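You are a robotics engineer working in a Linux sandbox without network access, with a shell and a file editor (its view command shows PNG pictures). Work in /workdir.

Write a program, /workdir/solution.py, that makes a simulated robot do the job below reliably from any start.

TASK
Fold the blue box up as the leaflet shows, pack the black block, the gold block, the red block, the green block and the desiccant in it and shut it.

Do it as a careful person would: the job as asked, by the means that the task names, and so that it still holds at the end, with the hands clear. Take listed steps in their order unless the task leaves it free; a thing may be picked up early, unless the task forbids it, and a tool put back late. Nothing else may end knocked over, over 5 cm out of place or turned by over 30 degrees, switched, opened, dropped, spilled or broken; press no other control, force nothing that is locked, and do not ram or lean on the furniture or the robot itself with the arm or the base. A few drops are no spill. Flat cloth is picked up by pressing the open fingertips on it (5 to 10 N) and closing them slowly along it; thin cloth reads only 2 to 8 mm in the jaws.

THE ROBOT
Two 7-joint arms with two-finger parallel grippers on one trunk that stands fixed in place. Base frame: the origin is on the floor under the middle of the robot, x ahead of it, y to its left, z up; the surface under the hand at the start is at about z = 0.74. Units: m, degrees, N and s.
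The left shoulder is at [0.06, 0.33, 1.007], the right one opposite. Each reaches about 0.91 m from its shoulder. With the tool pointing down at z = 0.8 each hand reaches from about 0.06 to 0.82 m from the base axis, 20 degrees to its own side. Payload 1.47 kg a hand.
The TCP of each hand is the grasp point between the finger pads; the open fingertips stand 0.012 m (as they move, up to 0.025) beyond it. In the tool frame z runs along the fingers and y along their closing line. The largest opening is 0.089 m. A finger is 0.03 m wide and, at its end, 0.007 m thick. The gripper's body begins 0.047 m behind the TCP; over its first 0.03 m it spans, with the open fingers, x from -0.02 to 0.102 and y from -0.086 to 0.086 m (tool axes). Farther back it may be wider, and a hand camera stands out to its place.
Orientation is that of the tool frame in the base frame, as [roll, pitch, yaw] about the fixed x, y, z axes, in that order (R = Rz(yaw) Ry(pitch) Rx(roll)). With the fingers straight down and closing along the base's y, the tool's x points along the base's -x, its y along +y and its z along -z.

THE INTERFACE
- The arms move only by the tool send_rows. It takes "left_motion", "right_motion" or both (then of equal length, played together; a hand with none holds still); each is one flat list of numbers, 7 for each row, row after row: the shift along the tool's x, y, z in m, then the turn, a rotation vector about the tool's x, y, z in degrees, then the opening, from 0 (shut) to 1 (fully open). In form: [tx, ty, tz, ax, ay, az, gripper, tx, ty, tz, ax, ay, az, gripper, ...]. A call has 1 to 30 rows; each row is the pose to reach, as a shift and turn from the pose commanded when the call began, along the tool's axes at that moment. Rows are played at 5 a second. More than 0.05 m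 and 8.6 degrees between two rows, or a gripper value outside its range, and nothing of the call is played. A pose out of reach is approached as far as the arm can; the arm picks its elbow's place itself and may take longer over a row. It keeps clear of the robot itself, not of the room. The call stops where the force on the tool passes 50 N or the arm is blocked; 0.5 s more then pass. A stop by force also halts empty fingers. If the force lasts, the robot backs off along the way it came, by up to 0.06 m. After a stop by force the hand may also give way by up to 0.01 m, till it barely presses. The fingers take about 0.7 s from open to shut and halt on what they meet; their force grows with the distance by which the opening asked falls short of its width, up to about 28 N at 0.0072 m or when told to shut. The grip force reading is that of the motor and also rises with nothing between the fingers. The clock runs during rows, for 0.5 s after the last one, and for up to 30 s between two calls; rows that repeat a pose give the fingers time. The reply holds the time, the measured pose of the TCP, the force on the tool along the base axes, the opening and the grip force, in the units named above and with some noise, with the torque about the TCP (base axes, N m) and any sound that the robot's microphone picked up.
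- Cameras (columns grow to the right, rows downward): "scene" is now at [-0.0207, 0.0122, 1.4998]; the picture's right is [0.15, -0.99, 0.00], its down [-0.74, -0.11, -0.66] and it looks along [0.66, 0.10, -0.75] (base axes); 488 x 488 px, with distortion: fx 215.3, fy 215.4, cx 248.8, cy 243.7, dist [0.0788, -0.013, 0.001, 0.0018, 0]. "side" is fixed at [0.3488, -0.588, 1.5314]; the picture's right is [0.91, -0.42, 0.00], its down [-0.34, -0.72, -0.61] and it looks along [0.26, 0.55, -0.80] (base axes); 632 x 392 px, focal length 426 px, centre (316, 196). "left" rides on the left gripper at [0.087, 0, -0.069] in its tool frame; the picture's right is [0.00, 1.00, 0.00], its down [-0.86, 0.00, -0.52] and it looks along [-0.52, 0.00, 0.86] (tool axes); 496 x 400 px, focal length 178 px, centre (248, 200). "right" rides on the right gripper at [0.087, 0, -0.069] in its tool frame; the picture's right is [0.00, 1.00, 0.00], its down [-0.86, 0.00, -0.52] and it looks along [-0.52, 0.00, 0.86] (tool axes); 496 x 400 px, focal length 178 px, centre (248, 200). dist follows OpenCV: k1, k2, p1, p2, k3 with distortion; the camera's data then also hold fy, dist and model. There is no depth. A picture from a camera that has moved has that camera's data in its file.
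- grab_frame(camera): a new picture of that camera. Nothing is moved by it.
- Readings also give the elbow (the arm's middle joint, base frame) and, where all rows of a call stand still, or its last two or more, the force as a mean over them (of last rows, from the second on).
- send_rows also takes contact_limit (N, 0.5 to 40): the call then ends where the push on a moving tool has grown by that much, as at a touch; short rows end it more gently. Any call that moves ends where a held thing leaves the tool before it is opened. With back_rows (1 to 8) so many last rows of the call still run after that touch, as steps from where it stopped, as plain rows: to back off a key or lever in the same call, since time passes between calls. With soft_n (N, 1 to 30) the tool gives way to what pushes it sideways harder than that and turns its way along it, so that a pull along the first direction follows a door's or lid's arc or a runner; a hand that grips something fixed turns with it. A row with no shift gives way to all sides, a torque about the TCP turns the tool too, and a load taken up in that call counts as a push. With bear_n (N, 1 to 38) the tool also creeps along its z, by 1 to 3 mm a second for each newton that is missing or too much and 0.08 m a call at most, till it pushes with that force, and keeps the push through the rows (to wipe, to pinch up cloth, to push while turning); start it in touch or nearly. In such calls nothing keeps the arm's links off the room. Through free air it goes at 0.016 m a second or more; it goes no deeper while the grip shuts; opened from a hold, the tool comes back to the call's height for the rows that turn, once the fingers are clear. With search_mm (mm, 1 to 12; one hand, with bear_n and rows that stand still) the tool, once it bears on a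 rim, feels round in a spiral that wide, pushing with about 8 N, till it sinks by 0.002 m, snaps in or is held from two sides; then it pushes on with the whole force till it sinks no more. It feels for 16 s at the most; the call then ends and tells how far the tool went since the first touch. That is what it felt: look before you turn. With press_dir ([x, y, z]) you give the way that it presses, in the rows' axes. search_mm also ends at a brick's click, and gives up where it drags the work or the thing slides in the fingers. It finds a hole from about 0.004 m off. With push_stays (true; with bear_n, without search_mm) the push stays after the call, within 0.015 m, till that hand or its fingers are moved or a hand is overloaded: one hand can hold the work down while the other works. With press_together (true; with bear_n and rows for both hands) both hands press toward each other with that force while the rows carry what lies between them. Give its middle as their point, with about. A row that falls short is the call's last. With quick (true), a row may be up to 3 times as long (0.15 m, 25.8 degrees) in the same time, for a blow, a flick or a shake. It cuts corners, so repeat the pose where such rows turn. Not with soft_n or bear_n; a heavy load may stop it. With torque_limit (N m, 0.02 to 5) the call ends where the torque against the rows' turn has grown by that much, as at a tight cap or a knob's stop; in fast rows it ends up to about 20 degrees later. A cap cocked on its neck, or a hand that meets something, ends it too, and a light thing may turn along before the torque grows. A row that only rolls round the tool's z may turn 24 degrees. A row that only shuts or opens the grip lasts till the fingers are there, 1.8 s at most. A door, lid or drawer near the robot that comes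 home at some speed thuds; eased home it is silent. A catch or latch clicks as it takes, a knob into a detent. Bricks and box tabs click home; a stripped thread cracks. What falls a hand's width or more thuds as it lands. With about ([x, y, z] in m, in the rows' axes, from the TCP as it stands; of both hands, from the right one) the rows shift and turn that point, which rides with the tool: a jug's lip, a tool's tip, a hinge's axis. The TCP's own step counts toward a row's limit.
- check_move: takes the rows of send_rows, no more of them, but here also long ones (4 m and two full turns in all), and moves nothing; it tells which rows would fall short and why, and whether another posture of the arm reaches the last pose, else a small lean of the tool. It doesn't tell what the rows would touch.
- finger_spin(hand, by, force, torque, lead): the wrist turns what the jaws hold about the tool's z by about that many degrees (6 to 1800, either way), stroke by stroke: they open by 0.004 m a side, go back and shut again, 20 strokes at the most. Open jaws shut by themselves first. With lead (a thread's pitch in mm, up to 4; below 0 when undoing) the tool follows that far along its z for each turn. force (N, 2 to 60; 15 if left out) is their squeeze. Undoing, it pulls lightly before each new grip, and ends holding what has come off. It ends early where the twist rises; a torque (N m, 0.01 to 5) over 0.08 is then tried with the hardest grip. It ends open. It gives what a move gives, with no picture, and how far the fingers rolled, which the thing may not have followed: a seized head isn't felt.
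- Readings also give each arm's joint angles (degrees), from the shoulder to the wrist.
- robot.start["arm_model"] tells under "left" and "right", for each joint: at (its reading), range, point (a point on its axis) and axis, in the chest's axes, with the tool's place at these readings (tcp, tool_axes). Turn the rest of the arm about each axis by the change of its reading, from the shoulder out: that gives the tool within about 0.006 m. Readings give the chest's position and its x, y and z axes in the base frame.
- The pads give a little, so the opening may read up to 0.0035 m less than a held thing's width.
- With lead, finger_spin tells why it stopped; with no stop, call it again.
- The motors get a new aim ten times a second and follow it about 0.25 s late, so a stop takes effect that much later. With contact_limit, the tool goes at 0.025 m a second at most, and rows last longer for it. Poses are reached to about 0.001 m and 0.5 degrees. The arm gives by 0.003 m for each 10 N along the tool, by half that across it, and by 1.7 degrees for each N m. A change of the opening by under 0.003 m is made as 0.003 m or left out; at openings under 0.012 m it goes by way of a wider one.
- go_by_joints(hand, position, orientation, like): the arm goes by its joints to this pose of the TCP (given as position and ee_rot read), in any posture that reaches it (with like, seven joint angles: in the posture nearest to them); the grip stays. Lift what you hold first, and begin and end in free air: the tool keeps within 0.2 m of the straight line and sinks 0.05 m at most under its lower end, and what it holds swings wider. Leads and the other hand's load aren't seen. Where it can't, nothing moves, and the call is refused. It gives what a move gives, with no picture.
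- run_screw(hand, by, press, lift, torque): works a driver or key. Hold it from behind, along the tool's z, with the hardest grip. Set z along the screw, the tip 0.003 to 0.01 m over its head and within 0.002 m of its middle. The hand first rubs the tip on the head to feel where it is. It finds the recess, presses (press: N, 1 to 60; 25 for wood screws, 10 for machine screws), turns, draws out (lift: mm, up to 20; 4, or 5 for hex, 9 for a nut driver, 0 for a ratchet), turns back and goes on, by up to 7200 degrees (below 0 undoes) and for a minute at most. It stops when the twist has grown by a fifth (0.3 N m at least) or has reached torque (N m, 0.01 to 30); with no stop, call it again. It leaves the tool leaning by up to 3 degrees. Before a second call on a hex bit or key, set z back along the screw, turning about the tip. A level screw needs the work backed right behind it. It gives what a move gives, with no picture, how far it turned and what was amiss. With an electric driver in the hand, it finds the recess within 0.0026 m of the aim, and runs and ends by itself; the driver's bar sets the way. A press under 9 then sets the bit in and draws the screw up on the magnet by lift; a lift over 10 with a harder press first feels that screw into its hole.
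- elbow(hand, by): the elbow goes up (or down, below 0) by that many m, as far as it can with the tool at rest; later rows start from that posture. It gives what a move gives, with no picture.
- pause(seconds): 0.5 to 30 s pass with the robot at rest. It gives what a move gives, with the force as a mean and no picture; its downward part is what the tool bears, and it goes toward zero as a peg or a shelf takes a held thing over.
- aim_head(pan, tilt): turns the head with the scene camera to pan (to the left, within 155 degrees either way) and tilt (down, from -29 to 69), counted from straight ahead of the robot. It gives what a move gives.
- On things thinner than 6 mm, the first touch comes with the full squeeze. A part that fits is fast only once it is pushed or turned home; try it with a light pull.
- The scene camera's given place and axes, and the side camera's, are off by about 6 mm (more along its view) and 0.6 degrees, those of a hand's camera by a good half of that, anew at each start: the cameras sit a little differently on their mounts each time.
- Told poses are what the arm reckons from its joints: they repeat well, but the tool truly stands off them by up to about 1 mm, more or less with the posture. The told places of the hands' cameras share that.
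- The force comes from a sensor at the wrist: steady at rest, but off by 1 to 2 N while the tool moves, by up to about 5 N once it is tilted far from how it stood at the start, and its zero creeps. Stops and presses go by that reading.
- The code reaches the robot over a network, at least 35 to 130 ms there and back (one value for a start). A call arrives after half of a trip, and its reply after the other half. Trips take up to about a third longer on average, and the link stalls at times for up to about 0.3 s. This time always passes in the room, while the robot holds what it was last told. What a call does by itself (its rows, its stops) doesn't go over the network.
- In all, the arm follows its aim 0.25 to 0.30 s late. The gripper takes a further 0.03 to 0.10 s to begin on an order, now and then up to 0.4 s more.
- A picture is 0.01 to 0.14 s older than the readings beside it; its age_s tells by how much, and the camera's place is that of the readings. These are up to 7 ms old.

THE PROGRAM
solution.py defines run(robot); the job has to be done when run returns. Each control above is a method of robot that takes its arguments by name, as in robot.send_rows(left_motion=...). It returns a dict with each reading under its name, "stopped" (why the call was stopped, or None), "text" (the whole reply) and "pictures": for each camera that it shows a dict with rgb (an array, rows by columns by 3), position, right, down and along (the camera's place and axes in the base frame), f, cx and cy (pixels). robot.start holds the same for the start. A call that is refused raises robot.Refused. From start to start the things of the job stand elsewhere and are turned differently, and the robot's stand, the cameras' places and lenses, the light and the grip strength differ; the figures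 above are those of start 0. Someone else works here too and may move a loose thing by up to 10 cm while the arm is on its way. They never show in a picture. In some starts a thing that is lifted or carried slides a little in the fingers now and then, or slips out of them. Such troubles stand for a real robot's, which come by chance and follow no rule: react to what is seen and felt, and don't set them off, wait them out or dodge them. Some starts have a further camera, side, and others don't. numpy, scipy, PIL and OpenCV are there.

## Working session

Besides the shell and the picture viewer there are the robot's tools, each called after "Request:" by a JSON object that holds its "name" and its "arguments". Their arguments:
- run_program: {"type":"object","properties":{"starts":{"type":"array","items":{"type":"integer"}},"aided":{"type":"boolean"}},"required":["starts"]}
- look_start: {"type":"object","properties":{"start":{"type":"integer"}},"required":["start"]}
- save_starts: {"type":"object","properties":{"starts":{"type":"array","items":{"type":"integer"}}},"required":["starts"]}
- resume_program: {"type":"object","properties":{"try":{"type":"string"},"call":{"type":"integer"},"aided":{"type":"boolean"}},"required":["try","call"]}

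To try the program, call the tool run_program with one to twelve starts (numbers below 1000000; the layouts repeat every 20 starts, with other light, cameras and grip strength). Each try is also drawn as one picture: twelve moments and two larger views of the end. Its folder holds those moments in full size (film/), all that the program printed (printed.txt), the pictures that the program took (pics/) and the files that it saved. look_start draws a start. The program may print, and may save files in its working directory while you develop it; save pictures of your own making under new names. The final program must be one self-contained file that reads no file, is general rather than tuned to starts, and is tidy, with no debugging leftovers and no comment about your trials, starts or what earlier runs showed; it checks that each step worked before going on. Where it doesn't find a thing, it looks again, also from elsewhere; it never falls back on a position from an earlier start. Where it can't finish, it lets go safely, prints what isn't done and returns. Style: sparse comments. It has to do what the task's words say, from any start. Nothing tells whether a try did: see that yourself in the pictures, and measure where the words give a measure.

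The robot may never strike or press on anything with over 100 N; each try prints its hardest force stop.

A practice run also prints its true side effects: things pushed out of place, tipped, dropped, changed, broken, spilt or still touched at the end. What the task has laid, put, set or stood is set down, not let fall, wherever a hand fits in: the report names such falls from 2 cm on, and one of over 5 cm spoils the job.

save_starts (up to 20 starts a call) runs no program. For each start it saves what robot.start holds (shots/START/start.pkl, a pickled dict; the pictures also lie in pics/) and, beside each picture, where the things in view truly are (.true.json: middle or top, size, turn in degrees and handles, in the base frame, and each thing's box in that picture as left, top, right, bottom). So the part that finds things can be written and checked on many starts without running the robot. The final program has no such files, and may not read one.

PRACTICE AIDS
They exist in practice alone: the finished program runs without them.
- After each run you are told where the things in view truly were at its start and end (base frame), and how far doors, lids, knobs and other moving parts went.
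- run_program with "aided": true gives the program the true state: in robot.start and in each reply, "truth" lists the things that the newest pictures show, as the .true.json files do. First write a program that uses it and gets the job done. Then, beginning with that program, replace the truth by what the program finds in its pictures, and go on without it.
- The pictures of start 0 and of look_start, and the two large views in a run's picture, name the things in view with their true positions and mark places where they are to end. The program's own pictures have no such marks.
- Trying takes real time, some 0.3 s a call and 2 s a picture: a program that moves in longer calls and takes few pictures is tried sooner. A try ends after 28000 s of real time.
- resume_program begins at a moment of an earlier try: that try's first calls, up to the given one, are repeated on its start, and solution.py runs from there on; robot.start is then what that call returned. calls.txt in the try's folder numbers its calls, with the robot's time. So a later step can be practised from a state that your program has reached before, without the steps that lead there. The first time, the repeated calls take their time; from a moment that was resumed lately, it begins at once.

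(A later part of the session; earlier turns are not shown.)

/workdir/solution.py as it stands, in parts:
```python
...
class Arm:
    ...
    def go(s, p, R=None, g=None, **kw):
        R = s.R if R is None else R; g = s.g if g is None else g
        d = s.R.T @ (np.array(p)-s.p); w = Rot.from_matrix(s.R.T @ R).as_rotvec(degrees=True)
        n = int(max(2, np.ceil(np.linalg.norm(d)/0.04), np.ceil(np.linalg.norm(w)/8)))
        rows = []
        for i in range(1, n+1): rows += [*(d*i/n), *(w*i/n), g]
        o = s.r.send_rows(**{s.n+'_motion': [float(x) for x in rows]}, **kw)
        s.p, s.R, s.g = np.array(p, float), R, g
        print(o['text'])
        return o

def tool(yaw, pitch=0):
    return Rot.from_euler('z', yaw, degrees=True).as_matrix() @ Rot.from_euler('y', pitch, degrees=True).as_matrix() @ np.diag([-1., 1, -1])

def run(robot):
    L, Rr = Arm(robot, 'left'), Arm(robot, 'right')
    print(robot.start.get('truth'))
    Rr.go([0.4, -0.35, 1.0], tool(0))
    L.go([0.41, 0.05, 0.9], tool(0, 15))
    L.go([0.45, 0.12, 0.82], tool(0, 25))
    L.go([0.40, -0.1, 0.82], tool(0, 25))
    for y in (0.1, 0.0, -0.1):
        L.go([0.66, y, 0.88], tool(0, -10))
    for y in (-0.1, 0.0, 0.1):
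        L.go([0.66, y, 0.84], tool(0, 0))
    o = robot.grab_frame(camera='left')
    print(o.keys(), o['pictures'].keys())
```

Request:
{"name": "run_program", "arguments": {"starts": [3], "aided": true}}

```text
start 3: the program ran to its end; ended at 17 s after 11 calls; force stops 0; side effects: none; picture: runs/002_start3/film.png
truly, at the start (base frame, m): blue box middle [0.41, 0.049, 0.741], turned 157.0 degrees; black block middle [0.599, 0.31, 0.758], turned -54.0 degrees; blue box inside top [0.41, 0.047, 0.743], turned 157.0 degrees; gold block middle [0.586, 0.229, 0.758], turned 139.0 degrees; red block middle [0.638, -0.222, 0.758], turned 139.0 degrees; green block middle [0.593, -0.06, 0.758], turned -89.0 degrees; desiccant middle [0.583, 0.004, 0.754], turned -74.0 degrees; blue box left lid wing middle [0.412, -0.192, 0.741], turned to 0.0 degrees (shut 90.0, open 0.0); blue box left back ear middle [0.464, -0.095, 0.741], turned to 0.0 degrees (shut 90.0, open 0.0); blue box lid middle [0.325, -0.151, 0.741], turned to 0.0 degrees (shut 90.0, open 0.0); blue box back wall middle [0.367, -0.054, 0.741], turned to -0.0 degrees (shut 90.0, open 0.0); blue box left side middle [0.508, 0.007, 0.741], turned to 0.0 degrees (shut 90.0, open 0.0); blue box lid flap middle [0.285, -0.244, 0.741], turned to 0.0 degrees (shut 90.0, open 0.0); blue box right lid wing middle [0.235, -0.116, 0.741], turned to 0.0 degrees (shut 90.0, open 0.0); blue box right front ear middle [0.357, 0.194, 0.741], turned to -0.0 degrees (shut 90.0, open 0.0); blue box right back ear middle [0.269, -0.012, 0.741], turned to 0.0 degrees (shut 90.0, open 0.0)
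truly, at the end (base frame, m): blue box middle [0.41, 0.049, 0.741], turned 157.0 degrees; black block middle [0.599, 0.31, 0.758], turned -54.0 degrees; blue box inside top [0.41, 0.047, 0.743], turned 157.0 degrees; gold block middle [0.586, 0.229, 0.758], turned 139.0 degrees; red block middle [0.638, -0.222, 0.758], turned 139.0 degrees; green block middle [0.593, -0.06, 0.758], turned -89.0 degrees; desiccant middle [0.583, 0.004, 0.754], turned -74.0 degrees; box leaflet middle [0.741, 0.04, 0.873], turned -90.0 degrees; blue box left front ear middle [0.552, 0.11, 0.741], turned to -0.0 degrees (shut 90.0, open 0.0); blue box left side middle [0.508, 0.007, 0.741], turned to 0.0 degrees (shut 90.0, open 0.0); blue box wall top middle [0.465, 0.177, 0.741], turned to -0.0 degrees (shut 90.0, open 0.0); blue box inner wall middle [0.476, 0.202, 0.741], turned to 0.0 degrees (shut 90.0, open 0.0); blue box front wall middle [0.454, 0.151, 0.741], turned to -0.0 degrees (shut 90.0, open 0.0); green air plug middle [0.477, -0.396, 0.747], turned 90.0 degrees; green air line middle [0.356, -0.42, 0.743]; green air plug middle [0.477, -0.444, 0.747], turned 90.0 degrees
truly, parts that move: blue box left lid wing turns from 90 (shut) to 0 (open) degrees: 0 at the start, 0 to 0 on the way, 0 at the end; blue box left back ear turns from 90 (shut) to 0 (open) degrees: 0 at the start, 0 to 0 on the way, 0 at the end; blue box lid turns from 90 (shut) to 0 (open) degrees: 0 at the start, 0 to 0 on the way, 0 at the end; blue box back wall turns from 90 (shut) to 0 (open) degrees: -0 at the start, -0 to -0 on the way, -0 at the end; blue box left side turns from 90 (shut) to 0 (open) degrees: 0 at the start, 0 to 0 on the way, 0 at the end; blue box lid flap turns from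 90 (shut) to 0 (open) degrees: 0 at the start, 0 to 0 on the way, 0 at the end; blue box right lid wing turns from 90 (shut) to 0 (open) degrees: 0 at the start, 0 to 0 on the way, 0 at the end; blue box right front ear turns from 90 (shut) to 0 (open) degrees: -0 at the start, -0 to -0 on the way, -0 at the end
0.0, 6.1, 179.9]
left_ft_force: [-0.1, 0.3, -0.7]
left_moment: [-0.02, -0.02, 0.0]
left_width: 0.0887
left_gripper_force: 0.0
left_joint angles: [41.9, 72.8, -27.4, 22.2, 22.9, 82.1, -147.9]
left_elbow: [0.2952, 0.152, 1.049]
left hand out of reach, approached as far as the arm can: row 1 (row 1: the arm is stretched; short by 0.004 m and 1.0 degrees)
right_position: [0.3996, -0.3498, 0.9996]
right_ee_rot: [180.0, 0.0, -179.9]
right_ft_force: [0.1, 0.2, -0.2]
right_moment: [-0.02, 0.03, 0.01]
right_width: 0.0887
right_gripper_force: 0.1
right_joint angles: [61.5, -46.1, -49.3, 134.6, -33.6, 81.3, -151.7]
right_elbow: [0.0062, -0.5141, 1.2352]
left joints allow a turn about the tool's z of: [30.0, -320.0]
chest position: [0.0, -0.0, 1.0069]
chest axes: [[1.0, 0.0, -0.0001], [0.0, 1.0, 0.0], [0.0001, 0.0, 1.0]]
head pan, tilt: [6.9, 56.3]
time: 14.9
left_position: [0.6601, 0.0001, 0.8649]
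left_ee_rot: [-179.9, 6.1, 179.9]
left_ft_force: [-0.6, -0.6, -0.1]
left_moment: [0.09, -0.08, 0.01]
left_width: 0.0887
left_gripper_force: 0.0
left_joint angles: [45.9, 47.4, -25.7, 70.1, 18.2, 61.1, -159.6]
left_elbow: [0.2491, 0.1679, 1.17]
right_position: [0.3995, -0.3499, 0.9996]
right_ee_rot: [180.0, 0.0, 180.0]
right_ft_force: [0.0, 0.1, -0.1]
right_moment: [-0.02, 0.01, 0.0]
right_width: 0.0887
right_gripper_force: 0.1
right_joint angles: [61.5, -46.1, -49.4, 134.5, -33.6, 81.3, -151.7]
right_elbow: [0.0062, -0.5141, 1.2352]
left joints allow a turn about the tool's z of: [20.0, -350.0]
chest position: [-0.0002, -0.0, 1.0069]
chest axes: [[1.0, 0.0, 0.0], [0.0, 1.0, 0.0], [0.0, 0.0, 1.0]]
head pan, tilt: [6.9, 56.3]
time: 16.9
left_position: [0.6603, 0.0991, 0.8633]
left_ee_rot: [-180.0, 6.1, 179.9]
left_ft_force: [-0.4, -0.2, -0.3]
left_moment: [0.03, -0.06, 0.0]
left_width: 0.0887
left_gripper_force: 0.1
left_joint angles: [43.3, 38.6, -28.5, 86.2, 18.7, 54.4, -169.2]
left_elbow: [0.2359, 0.1981, 1.207]
right_position: [0.3995, -0.35, 0.9996]
right_ee_rot: [-179.9, 0.0, 180.0]
right_ft_force: [0.0, 0.3, -0.2]
right_moment: [-0.04, 0.0, -0.01]
right_width: 0.0887
right_gripper_force: 0.0
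right_joint angles: [61.5, -46.1, -49.3, 134.6, -33.6, 81.3, -151.7]
right_elbow: [0.0062, -0.5141, 1.2352]
left joints allow a turn about the tool's z of: [10.0, -360.0]
chest position: [-0.0001, -0.0, 1.0069]
chest axes: [[1.0, 0.0, 0.0], [0.0, 1.0, 0.0], [0.0, 0.0, 1.0]]
head pan, tilt: [6.9, 56.3]
dict_keys(['stopped', 'text', 'taken', 'truth', 'pictures']) dict_keys(['left'])
```

```bash
cd /workdir; ls runs/002_start3 runs/002_start3/*/; cat runs/002_start3/calls.txt; head -c 6000 runs/002_start3/printed.txt | tail -c 3000
```

```text
runs/002_start3:
calls.txt
film
film.png
pics
printed.txt
solution.py

runs/002_start3/film/:
00_0s.png
01_0s.png
02_6s.png
03_6s.png
04_6s.png
05_11s.png
06_11s.png
07_17s.png
08_17s.png
09_17s.png
10_17s.png
11_17s.png

runs/002_start3/pics/:
000_left.json
000_left.png
000_right.json
000_right.png
000_scene.json
000_scene.png
000_side.json
000_side.png
014_left.json
014_left.png
1 1.7 s send_rows
2 4.5 s send_rows
3 5.7 s send_rows
4 7.6 s send_rows
5 10.0 s send_rows
6 11.3 s send_rows
7 12.7 s send_rows
8 13.6 s send_rows
9 14.9 s send_rows
10 16.9 s send_rows
11 16.9 s grab_frame
per_force: 0.0
left_joint angles: [60.6, -33.5, -33.6, 122.3, -17.8, 86.7, -147.4]
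left_elbow: [0.024, 0.4529, 1.275]
right_position: [0.3994, -0.3502, 1.0]
right_ee_rot: [179.9, 0.0, 180.0]
right_ft_force: [0.1, 0.1, 0.0]
right_moment: [-0.02, 0.01, 0.0]
right_width: 0.0887
right_gripper_force: 0.0
right_joint angles: [61.5, -46.2, -49.4, 134.5, -33.6, 81.3, -151.7]
right_elbow: [0.005, -0.514, 1.234]
right joints allow a turn about the tool's z of: [360.0, -60.0]
chest position: [-0.0001, -0.0001, 1.0069]
chest axes: [[1.0, -0.0001, 0.0], [0.0001, 1.0, 0.0], [0.0, 0.0, 1.0]]
head pan, tilt: [6.9, 56.3]
time: 4.5
left_position: [0.41, 0.0499, 0.9001]
left_ee_rot: [-180.0, -14.8, 180.0]
left_ft_force: [0.7, 0.9, 0.3]
left_moment: [-0.13, 0.1, 0.03]
left_width: 0.0887
left_gripper_force: 0.1
left_joint angles: [69.3, 11.7, -36.7, 115.1, 15.9, 69.0, -155.1]
left_elbow: [0.125, 0.247, 1.285]
right_position: [0.3995, -0.3501, 0.9996]
right_ee_rot: [180.0, 0.0, 180.0]
right_ft_force: [0.1, 0.1, -0.1]
right_moment: [-0.02, 0.02, 0.0]
right_width: 0.0887
right_gripper_force: 0.1
right_joint angles: [61.5, -46.1, -49.4, 134.5, -33.6, 81.3, -151.7]
right_elbow: [0.0062, -0.5141, 1.2352]
left joints allow a turn about the tool's z of: [20.0, -360.0]
chest position: [-0.0001, -0.0, 1.0069]
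chest axes: [[1.0, 0.0, 0.0], [0.0, 1.0, 0.0], [0.0, 0.0, 1.0]]
head pan, tilt: [6.9, 56.3]
time: 5.7
left_position: [0.4509, 0.1194, 0.8204]
left_ee_rot: [179.9, -24.8, 179.8]
left_ft_force: [1.9, 1.0, 0.6]
left_moment: [-0.16, 0.21, 0.07]
left_width: 0.0887
left_gripper_force: 0.0
left_joint angles: [56.2, 28.9, -36.9, 108.7, 25.6, 74.3, -173.8]
left_elbow: [0.1849, 0.1991, 1.243]
right_position: [0.3995, -0.3499, 0.9996]
right_ee_rot: [-179.9, 0.0, -179.9]
right_ft_force: [0.2, -0.2, -0.2]
right_moment: [0.04, 0.03, 0.0]
right_width: 0.0887
right_gripper_force: 0.1
right_joint angles: [61.5, -46.1, -49.3, 134.6, -33.6, 81.3, -151.7]
right_elbow: [0.0062, -0.5141, 1.2352]
left joints allow a turn about the tool's z of: [0.0, -360.0]
chest position: [-0.0001, -0.0, 1.0069]
chest axes: [[1.0, 0.0, 0.0], [0.0, 1.0, 0.0], [0.0, 0.0, 1.0]]
head pan, tilt: [6.9, 56.3]
time: 7.6
left_position: [0.4003, -0.0992, 0.8204]
left_ee_rot: [179.8, -24.8, -179.7]
left_ft_force: [1.3, 1.4, 0.8]
left_moment: [-0.19, 0.14, 0.08]
left_width: 0.0887
left_gripper_force: 0.0
left_joint angles: [65.0, 41.6, -27.5, 86.0, 34.3, 79.4, -152.7]
left_elbow: [0.1788, 0.1319, 1.1949]
right_position: [0.3995, -0.3499, 0.9996]
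right_ee_rot: [-179.9, 0.0, 180.0]
right_ft_force: [0.0, 0.2, -0.2]
right_moment: [-0.03, 0.0, 0.0]
right_width: 0.0887
right_gripper_force: 0.1
right_joint angles: [61.5, -46.1, -49.4, 134.6, -33.6, 81.3, -151.7]
right_elbow: [0.0062, -0.5141, 1.2352]
left joints allow a turn about the tool's z of: [30.0, -340.0]
chest position: [-0.0001, -0.0, 1.0069]
chest axes: [[1.0, -0.0001, 0.0], [0.0001, 1.0, 0.0], [0.0, 0.0, 1.0]]
head pan, tilt: [6.9, 56.3]
time: 10.0
left_position: [0.6
```

View /workdir/runs/002_start3/film.png

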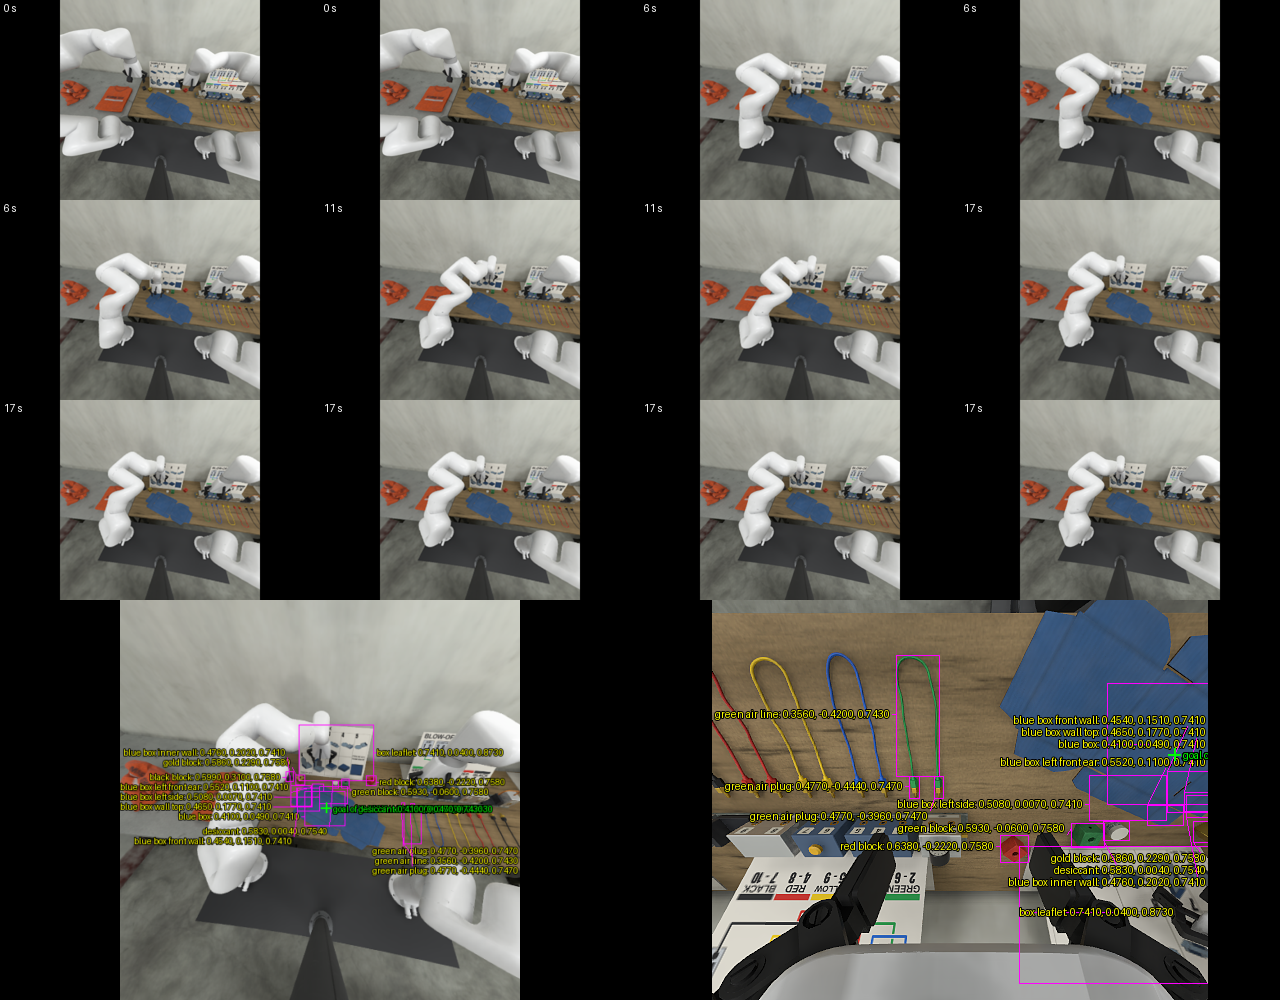

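```bash
cd /workdir; python3 - <<'EOF'
s=open('solution.py').read()
s=s[:s.index('def run(')].replace("        print(o['text'])\n","")
s+='''def run(robot):
    L, Rr = Arm(robot, 'left'), Arm(robot, 'right')
    Rr.go([0.4, -0.35, 1.0], tool(0))
    o=L.go([0.41, 0.05, 0.92], tool(0, 25)); print(o.keys(), o.get('pictures'), o.get('taken'), o.get('truth'))
    robot.grab_frame(camera='left')
    L.go([0.44, 0.16, 0.80], tool(0, 25)); robot.grab_frame(camera='left')
    L.go([0.36, -0.04, 0.80], tool(0, 25)); robot.grab_frame(camera='left')
    L.go([0.30, -0.16, 0.82], tool(0, 25)); robot.grab_frame(camera='left')
    L.go([0.5, 0.0, 0.95], tool(0, -30))
    for z in (0.93, 0.85):
        for y in (0.13, 0.04, -0.05):
            L.go([0.66+(z-0.85)*0.5, y, z], tool(0, -30)); robot.grab_frame(camera='left')
'''
open('solution.py','w').write(s)
EOF
```

```text
(no output)
```

Request:
{"name": "run_program", "arguments": {"starts": [3], "aided": true}}

```text
start 3: the program ran to its end; ended at 25 s after 22 calls; force stops 0; side effects: none; picture: runs/003_start3/film.png
truly, at the start (base frame, m): blue box middle [0.41, 0.049, 0.741], turned 157.0 degrees; black block middle [0.599, 0.31, 0.758], turned -54.0 degrees; blue box inside top [0.41, 0.047, 0.743], turned 157.0 degrees; gold block middle [0.586, 0.229, 0.758], turned 139.0 degrees; red block middle [0.638, -0.222, 0.758], turned 139.0 degrees; green block middle [0.593, -0.06, 0.758], turned -89.0 degrees; desiccant middle [0.583, 0.004, 0.754], turned -74.0 degrees; blue box left lid wing middle [0.412, -0.192, 0.741], turned to 0.0 degrees (shut 90.0, open 0.0); blue box left back ear middle [0.464, -0.095, 0.741], turned to 0.0 degrees (shut 90.0, open 0.0); blue box lid middle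 [0.325, -0.151, 0.741], turned to 0.0 degrees (shut 90.0, open 0.0); blue box back wall middle [0.367, -0.054, 0.741], turned to -0.0 degrees (shut 90.0, open 0.0); blue box left side middle [0.508, 0.007, 0.741], turned to 0.0 degrees (shut 90.0, open 0.0); blue box lid flap middle [0.285, -0.244, 0.741], turned to 0.0 degrees (shut 90.0, open 0.0); blue box right lid wing middle [0.235, -0.116, 0.741], turned to 0.0 degrees (shut 90.0, open 0.0); blue box right front ear middle [0.357, 0.194, 0.741], turned to -0.0 degrees (shut 90.0, open 0.0); blue box right back ear middle [0.269, -0.012, 0.741], turned to 0.0 degrees (shut 90.0, open 0.0)
truly, at the end (base frame, m): blue box middle [0.41, 0.049, 0.741], turned 157.0 degrees; black block middle [0.599, 0.31, 0.758], turned -54.0 degrees; blue box inside top [0.41, 0.047, 0.743], turned 157.0 degrees; gold block middle [0.586, 0.229, 0.758], turned 139.0 degrees; red block middle [0.638, -0.222, 0.758], turned 139.0 degrees; green block middle [0.593, -0.06, 0.758], turned -89.0 degrees; desiccant middle [0.583, 0.004, 0.754], turned -74.0 degrees; box leaflet middle [0.741, 0.04, 0.873], turned -90.0 degrees; blue box left side middle [0.508, 0.007, 0.741], turned to 0.0 degrees (shut 90.0, open 0.0); blue box left front ear middle [0.552, 0.11, 0.741], turned to -0.0 degrees (shut 90.0, open 0.0); blue box left back ear middle [0.464, -0.095, 0.741], turned to 0.0 degrees (shut 90.0, open 0.0); green air plug middle [0.477, -0.396, 0.747], turned 90.0 degrees; green air line middle [0.356, -0.42, 0.743]; green air plug middle [0.477, -0.444, 0.747], turned 90.0 degrees; blue box lid flap middle [0.285, -0.244, 0.741], turned to 0.0 degrees (shut 90.0, open 0.0); blue box left lid wing middle [0.412, -0.192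, 0.741], turned to 0.0 degrees (shut 90.0, open 0.0)
truly, parts that move: blue box left lid wing turns from 90 (shut) to 0 (open) degrees: 0 at the start, 0 to 0 on the way, 0 at the end; blue box left back ear turns from 90 (shut) to 0 (open) degrees: 0 at the start, 0 to 0 on the way, 0 at the end; blue box lid turns from 90 (shut) to 0 (open) degrees: 0 at the start, 0 to 0 on the way, 0 at the end; blue box back wall turns from 90 (shut) to 0 (open) degrees: -0 at the start, -0 to -0 on the way, -0 at the end; blue box left side turns from 90 (shut) to 0 (open) degrees: 0 at the start, 0 to 0 on the way, 0 at the end; blue box lid flap turns from 90 (shut) to 0 (open) degrees: 0 at the start, 0 to 0 on the way, 0 at the end; blue box right lid wing turns from 90 (shut) to 0 (open) degrees: 0 at the start, 0 to 0 on the way, 0 at the end; blue box right front ear turns from 90 (shut) to 0 (open) degrees: -0 at the start, -0 to -0 on the way, -0 at the end
': 0, 'foot_top_z': [0.74, 0.776]}, {'name': 'blue box inside', 'top': [0.41, 0.047, 0.743], 'size': [0.136, 0.136], 'yaw': 157.0}, {'name': 'gold block', 'centre': [0.586, 0.229, 0.758], 'size': [0.042, 0.042, 0.036], 'yaw': 139.0, 'tilt': 0, 'foot_top_z': [0.74, 0.776]}, {'name': 'red block', 'centre': [0.638, -0.222, 0.758], 'size': [0.042, 0.042, 0.036], 'yaw': 139.0, 'tilt': 0, 'foot_top_z': [0.74, 0.776]}, {'name': 'green block', 'centre': [0.593, -0.06, 0.758], 'size': [0.042, 0.042, 0.036], 'yaw': -89.0, 'tilt': 0, 'foot_top_z': [0.74, 0.776]}, {'name': 'desiccant', 'centre': [0.583, 0.004, 0.754], 'size': [0.036, 0.036, 0.028], 'yaw': -74.0, 'tilt': 0, 'foot_top_z': [0.74, 0.768]}, {'name': 'blue box right side', 'centre': [0.313, 0.09, 0.741], 'moves': 'turns', 'axis': [0.39, 0.92, 0.0], 'pivot': [0.335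, 0.081, 0.741], 'now': 0.0, 'shut_open': [90.0, 0.0]}, {'name': 'blue box left side', 'centre': [0.508, 0.007, 0.741], 'moves': 'turns', 'axis': [-0.39, -0.92, 0.0], 'pivot': [0.485, 0.017, 0.741], 'now': 0.0, 'shut_open': [90.0, 0.0]}, {'name': 'blue box front wall', 'centre': [0.454, 0.151, 0.741], 'moves': 'turns', 'axis': [0.92, -0.39, 0.0], 'pivot': [0.444, 0.128, 0.741], 'now': -0.0, 'shut_open': [90.0, 0.0]}, {'name': 'blue box back wall', 'centre': [0.367, -0.054, 0.741], 'moves': 'turns', 'axis': [-0.92, 0.39, 0.0], 'pivot': [0.376, -0.031, 0.741], 'now': -0.0, 'shut_open': [90.0, 0.0]}, {'name': 'blue box wall top', 'centre': [0.465, 0.177, 0.741], 'moves': 'turns', 'axis': [0.92, -0.39, 0.0], 'pivot': [0.464, 0.173, 0.741], 'now': -0.0, 'shut_open': [90.0, 0.0]}, {'name': 'blue box right front ear', 'centre': [0.357, 0.194, 0.741], 'handles': [[0.37, 0.213, 0.741]], 'moves': 'turns', 'axis': [0.92, -0.39, 0.0], 'pivot': [0.345, 0.167, 0.741], 'now': -0.0, 'shut_open': [90.0, 0.0]}, {'name': 'blue box right back ear', 'centre': [0.269, -0.012, 0.741], 'handles': [[0.265, -0.032, 0.741]], 'moves': 'turns', 'axis': [-0.92, 0.39, 0.0], 'pivot': [0.28, 0.014, 0.741], 'now': 0.0, 'shut_open': [90.0, 0.0]}, {'name': 'blue box left front ear', 'centre': [0.552, 0.11, 0.741], 'handles': [[0.552, 0.135, 0.741]], 'moves': 'turns', 'axis': [0.92, -0.39, 0.0], 'pivot': [0.541, 0.083, 0.741], 'now': -0.0, 'shut_open': [90.0, 0.0]}, {'name': 'blue box left back ear', 'centre': [0.464, -0.095, 0.741], 'handles': [[0.447, -0.11, 0.741]], 'moves': 'turns', 'axis': [-0.92, 0.39, 0.0], 'pivot': [0.476, -0.07, 0.741], 'now': 0.0, 'shut_open': [90.0, 0.0]}]
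```

```bash
cd /workdir; ls runs/003_start3/pics; head -c 1200 runs/003_start3/printed.txt; cat > mont.py <<'EOF'
import sys,cv2,numpy as np,glob
def mont(files,out,cols=3,sc=1.0,rot=False):
    ims=[]
    for f in files:
        im=cv2.imread(f)
        if rot: im=im[::-1,::-1].copy()
        im=cv2.resize(im,None,fx=sc,fy=sc,interpolation=cv2.INTER_CUBIC)
        cv2.putText(im,f.split('/')[-1][:-4],(5,18),0,0.6,(0,0,255),2); ims.append(im)
    h=max(i.shape[0] for i in ims); w=max(i.shape[1] for i in ims)
    ims=[cv2.copyMakeBorder(i,0,h-i.shape[0],0,w-i.shape[1],0) for i in ims]
    while len(ims)%cols: ims.append(np.zeros_like(ims[0]))
    cv2.imwrite(out,np.vstack([np.hstack(ims[r:r+cols]) for r in range(0,len(ims),cols)]))
if __name__=='__main__':
    mont(sys.argv[4:],sys.argv[1],int(sys.argv[2]),float(sys.argv[3]))
EOF
python3 -c "
from mont import *
f=sorted(glob.glob('runs/003_start3/pics/*left.png'))
mont(f[1:5],'v/a.png',2,1.7)
mont(f[5:],'v/b.png',3,1.2,True)"
```

```text
000_left.json
000_left.png
000_right.json
000_right.png
000_scene.json
000_scene.png
000_side.json
000_side.png
004_left.json
004_left.png
006_left.json
006_left.png
008_left.json
008_left.png
011_left.json
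011_left.png
014_left.json
014_left.png
017_left.json
017_left.png
019_left.json
019_left.png
021_left.json
021_left.png
024_left.json
024_left.png
026_left.json
026_left.png
dict_keys(['stopped', 'text', 'time', 'left_position', 'left_ee_rot', 'left_ft_force', 'left_moment', 'left_width', 'left_gripper_force', 'left_joint angles', 'left_elbow', 'right_position', 'right_ee_rot', 'right_ft_force', 'right_moment', 'right_width', 'right_gripper_force', 'right_joint angles', 'right_elbow', "left joints allow a turn about the tool's z of", 'chest position', 'chest axes', 'head pan, tilt', 'truth', 'pictures']) {} None [{'name': 'blue box', 'centre': [0.41, 0.049, 0.741], 'size': [0.163, 0.173, 0.003], 'yaw': 157.0, 'tilt': 0, 'foot_top_z': [0.74, 0.743]}, {'name': 'black block', 'centre': [0.599, 0.31, 0.758], 'size': [0.042, 0.042, 0.036], 'yaw': -54.0, 'tilt': 0, 'foot_top_z': [0.74, 0.776]}, {'name': 'blue box inside', 'top': [0.41, 0.047, 0.743], 'size': [0.136, 0.136], 'yaw': 157.0}, {'name': 'gold block', 'centre': [0.586, 0.229, 0.758], 'size': [0.042, 0.042, 0.036], 'yaw': 139.0, 'tilt': 0, 'foot_top_z': [0.74, 0.776]}, {'name': 'red block', 'centre': [0.638, -0.222, 0.758], 'size': [0.042, 0.042, 0.036], 'yaw': 139.0, 'tilt': 0, 'foot_top_z': [0.74, 0.776]}, {'name': 'green block', 'centre': [0.593, -0.06, 0.758], 'size': [0.042, 0.042, 0.036], 'yaw
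```

View /workdir/v/a.png

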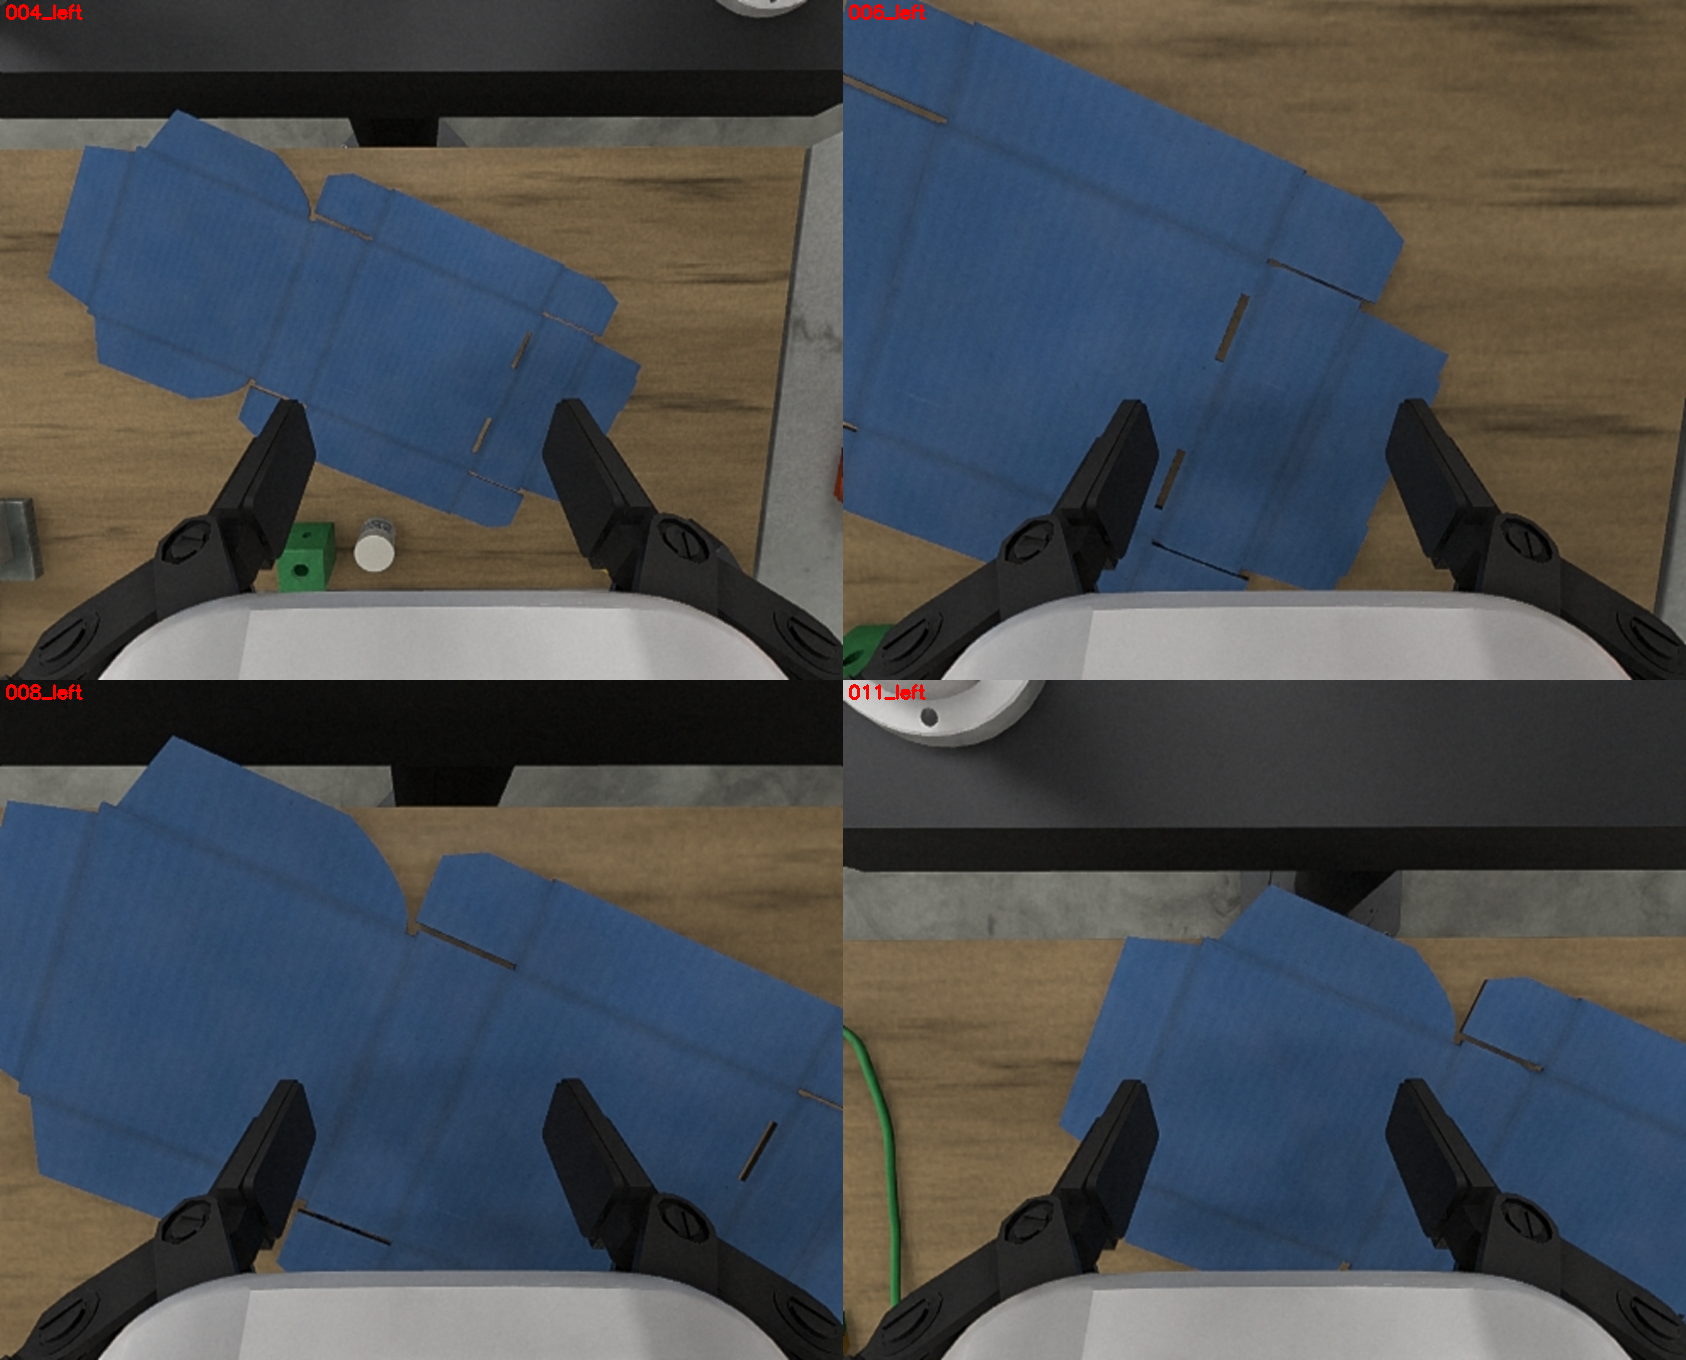

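View /workdir/v/b.png

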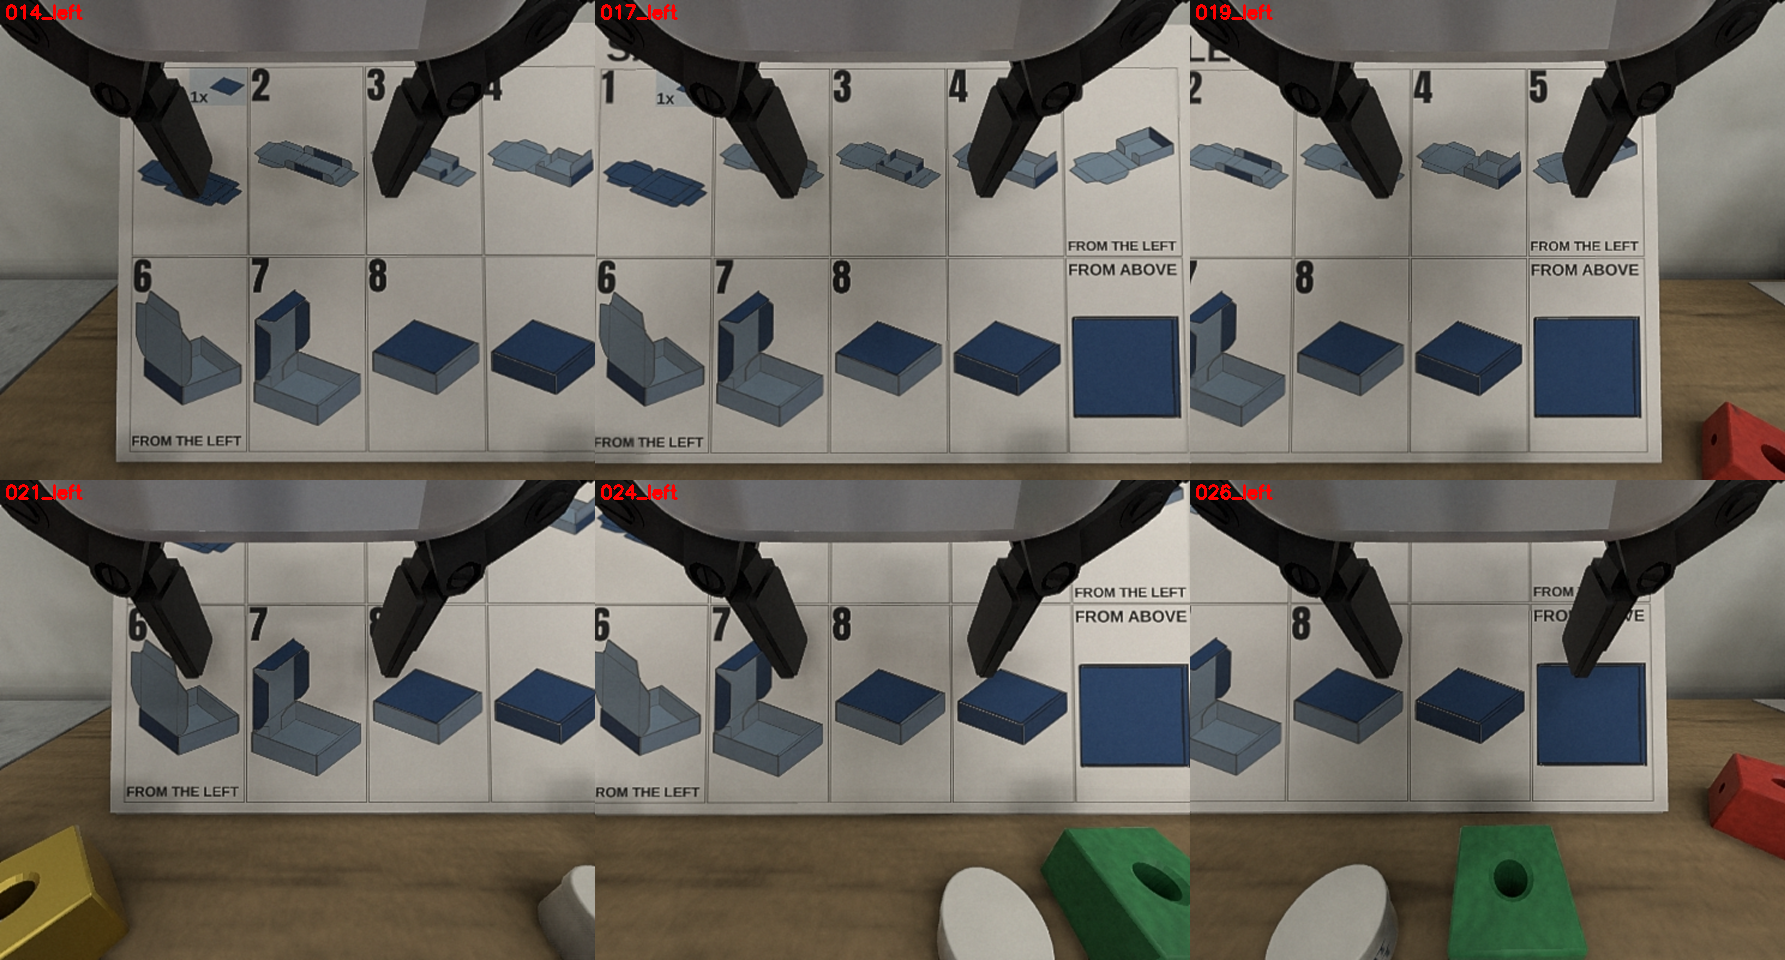

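```bash
cd /workdir; python3 -c "import mujoco" ; python3 -c "import matplotlib; print('mpl')"; pip list 2>/dev/null; which gcc g++; cat > rect.py <<'EOF'
import json,cv2,numpy as np,glob
def load(f):
    c=json.load(open(f[:-4]+'.json')); c['rgb']=cv2.imread(f)[:,:,::-1].copy(); return c
def proj(c,P):
    d=P-np.array(c['position']); x=d@np.array(c['right']); y=d@np.array(c['down']); z=d@np.array(c['along'])
    x=x/z;y=y/z
    if 'dist' in c:
        k1,k2,p1,p2,k3=c['dist']; r=x*x+y*y; s=1+k1*r+k2*r*r+k3*r**3
        x,y=x*s+2*p1*x*y+p2*(r+2*x*x),y*s+p1*(r+2*y*y)+2*p2*x*y
    return np.stack([c['cx']+c['f']*x,c['cy']+c.get('fy',c['f'])*y],-1)
def rect(c,o,yaw,ur,vr,z,s):
    a=np.radians(yaw); U=np.array([np.cos(a),np.sin(a),0]);V=np.array([-np.sin(a),np.cos(a),0])
    v,u=np.meshgrid(np.arange(vr[0],vr[1],1/s),np.arange(ur[0],ur[1],1/s))
    P=np.array([o[0],o[1],z])+(u[...,None]*U+v[...,None]*V)/1000
    q=proj(c,P).astype(np.float32)-0.5
    im=cv2.remap(c['rgb'],q[...,0],q[...,1],cv2.INTER_CUBIC)[:,:,::-1].copy()
    for k in range(-400,400,20):
        x=int((k-vr[0])*s);y=int((k-ur[0])*s)
        if 0<=x<im.shape[1]: cv2.putText(im,str(k),(x-12,12),0,0.35,(0,255,255),1)
        if 0<=y<im.shape[0]: cv2.putText(im,str(k),(0,y+4),0,0.35,(0,255,255),1)
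        for j in range(-400,400,20):
            yy=int((j-ur[0])*s)
            if 0<=x<im.shape[1] and 0<=yy<im.shape[0]: cv2.circle(im,(x,yy),1,(0,255,255),-1)
    return im
if __name__=='__main__':
    a=rect(load('runs/003_start3/pics/006_left.png'),(0.4105,0.049),-23,(-145,110),(-100,215),0.743,3)
    b=rect(load('runs/003_start3/pics/008_left.png'),(0.4105,0.049),-23,(-145,110),(-350,-35),0.743,3)
    cv2.imwrite('v/a.png',np.hstack([b,a]))
EOF
python3 rect.py
```

```text
Traceback (most recent call last):
  File "<string>", line 1, in <module>
    import matplotlib; print('mpl')
    ^^^^^^^^^^^^^^^^^
ModuleNotFoundError: No module named 'matplotlib'
which: no gcc in (/usr/local/sbin:/usr/local/bin:/usr/sbin:/usr/bin:/sbin:/bin)
which: no g++ in (/usr/local/sbin:/usr/local/bin:/usr/sbin:/usr/bin:/sbin:/bin)
```

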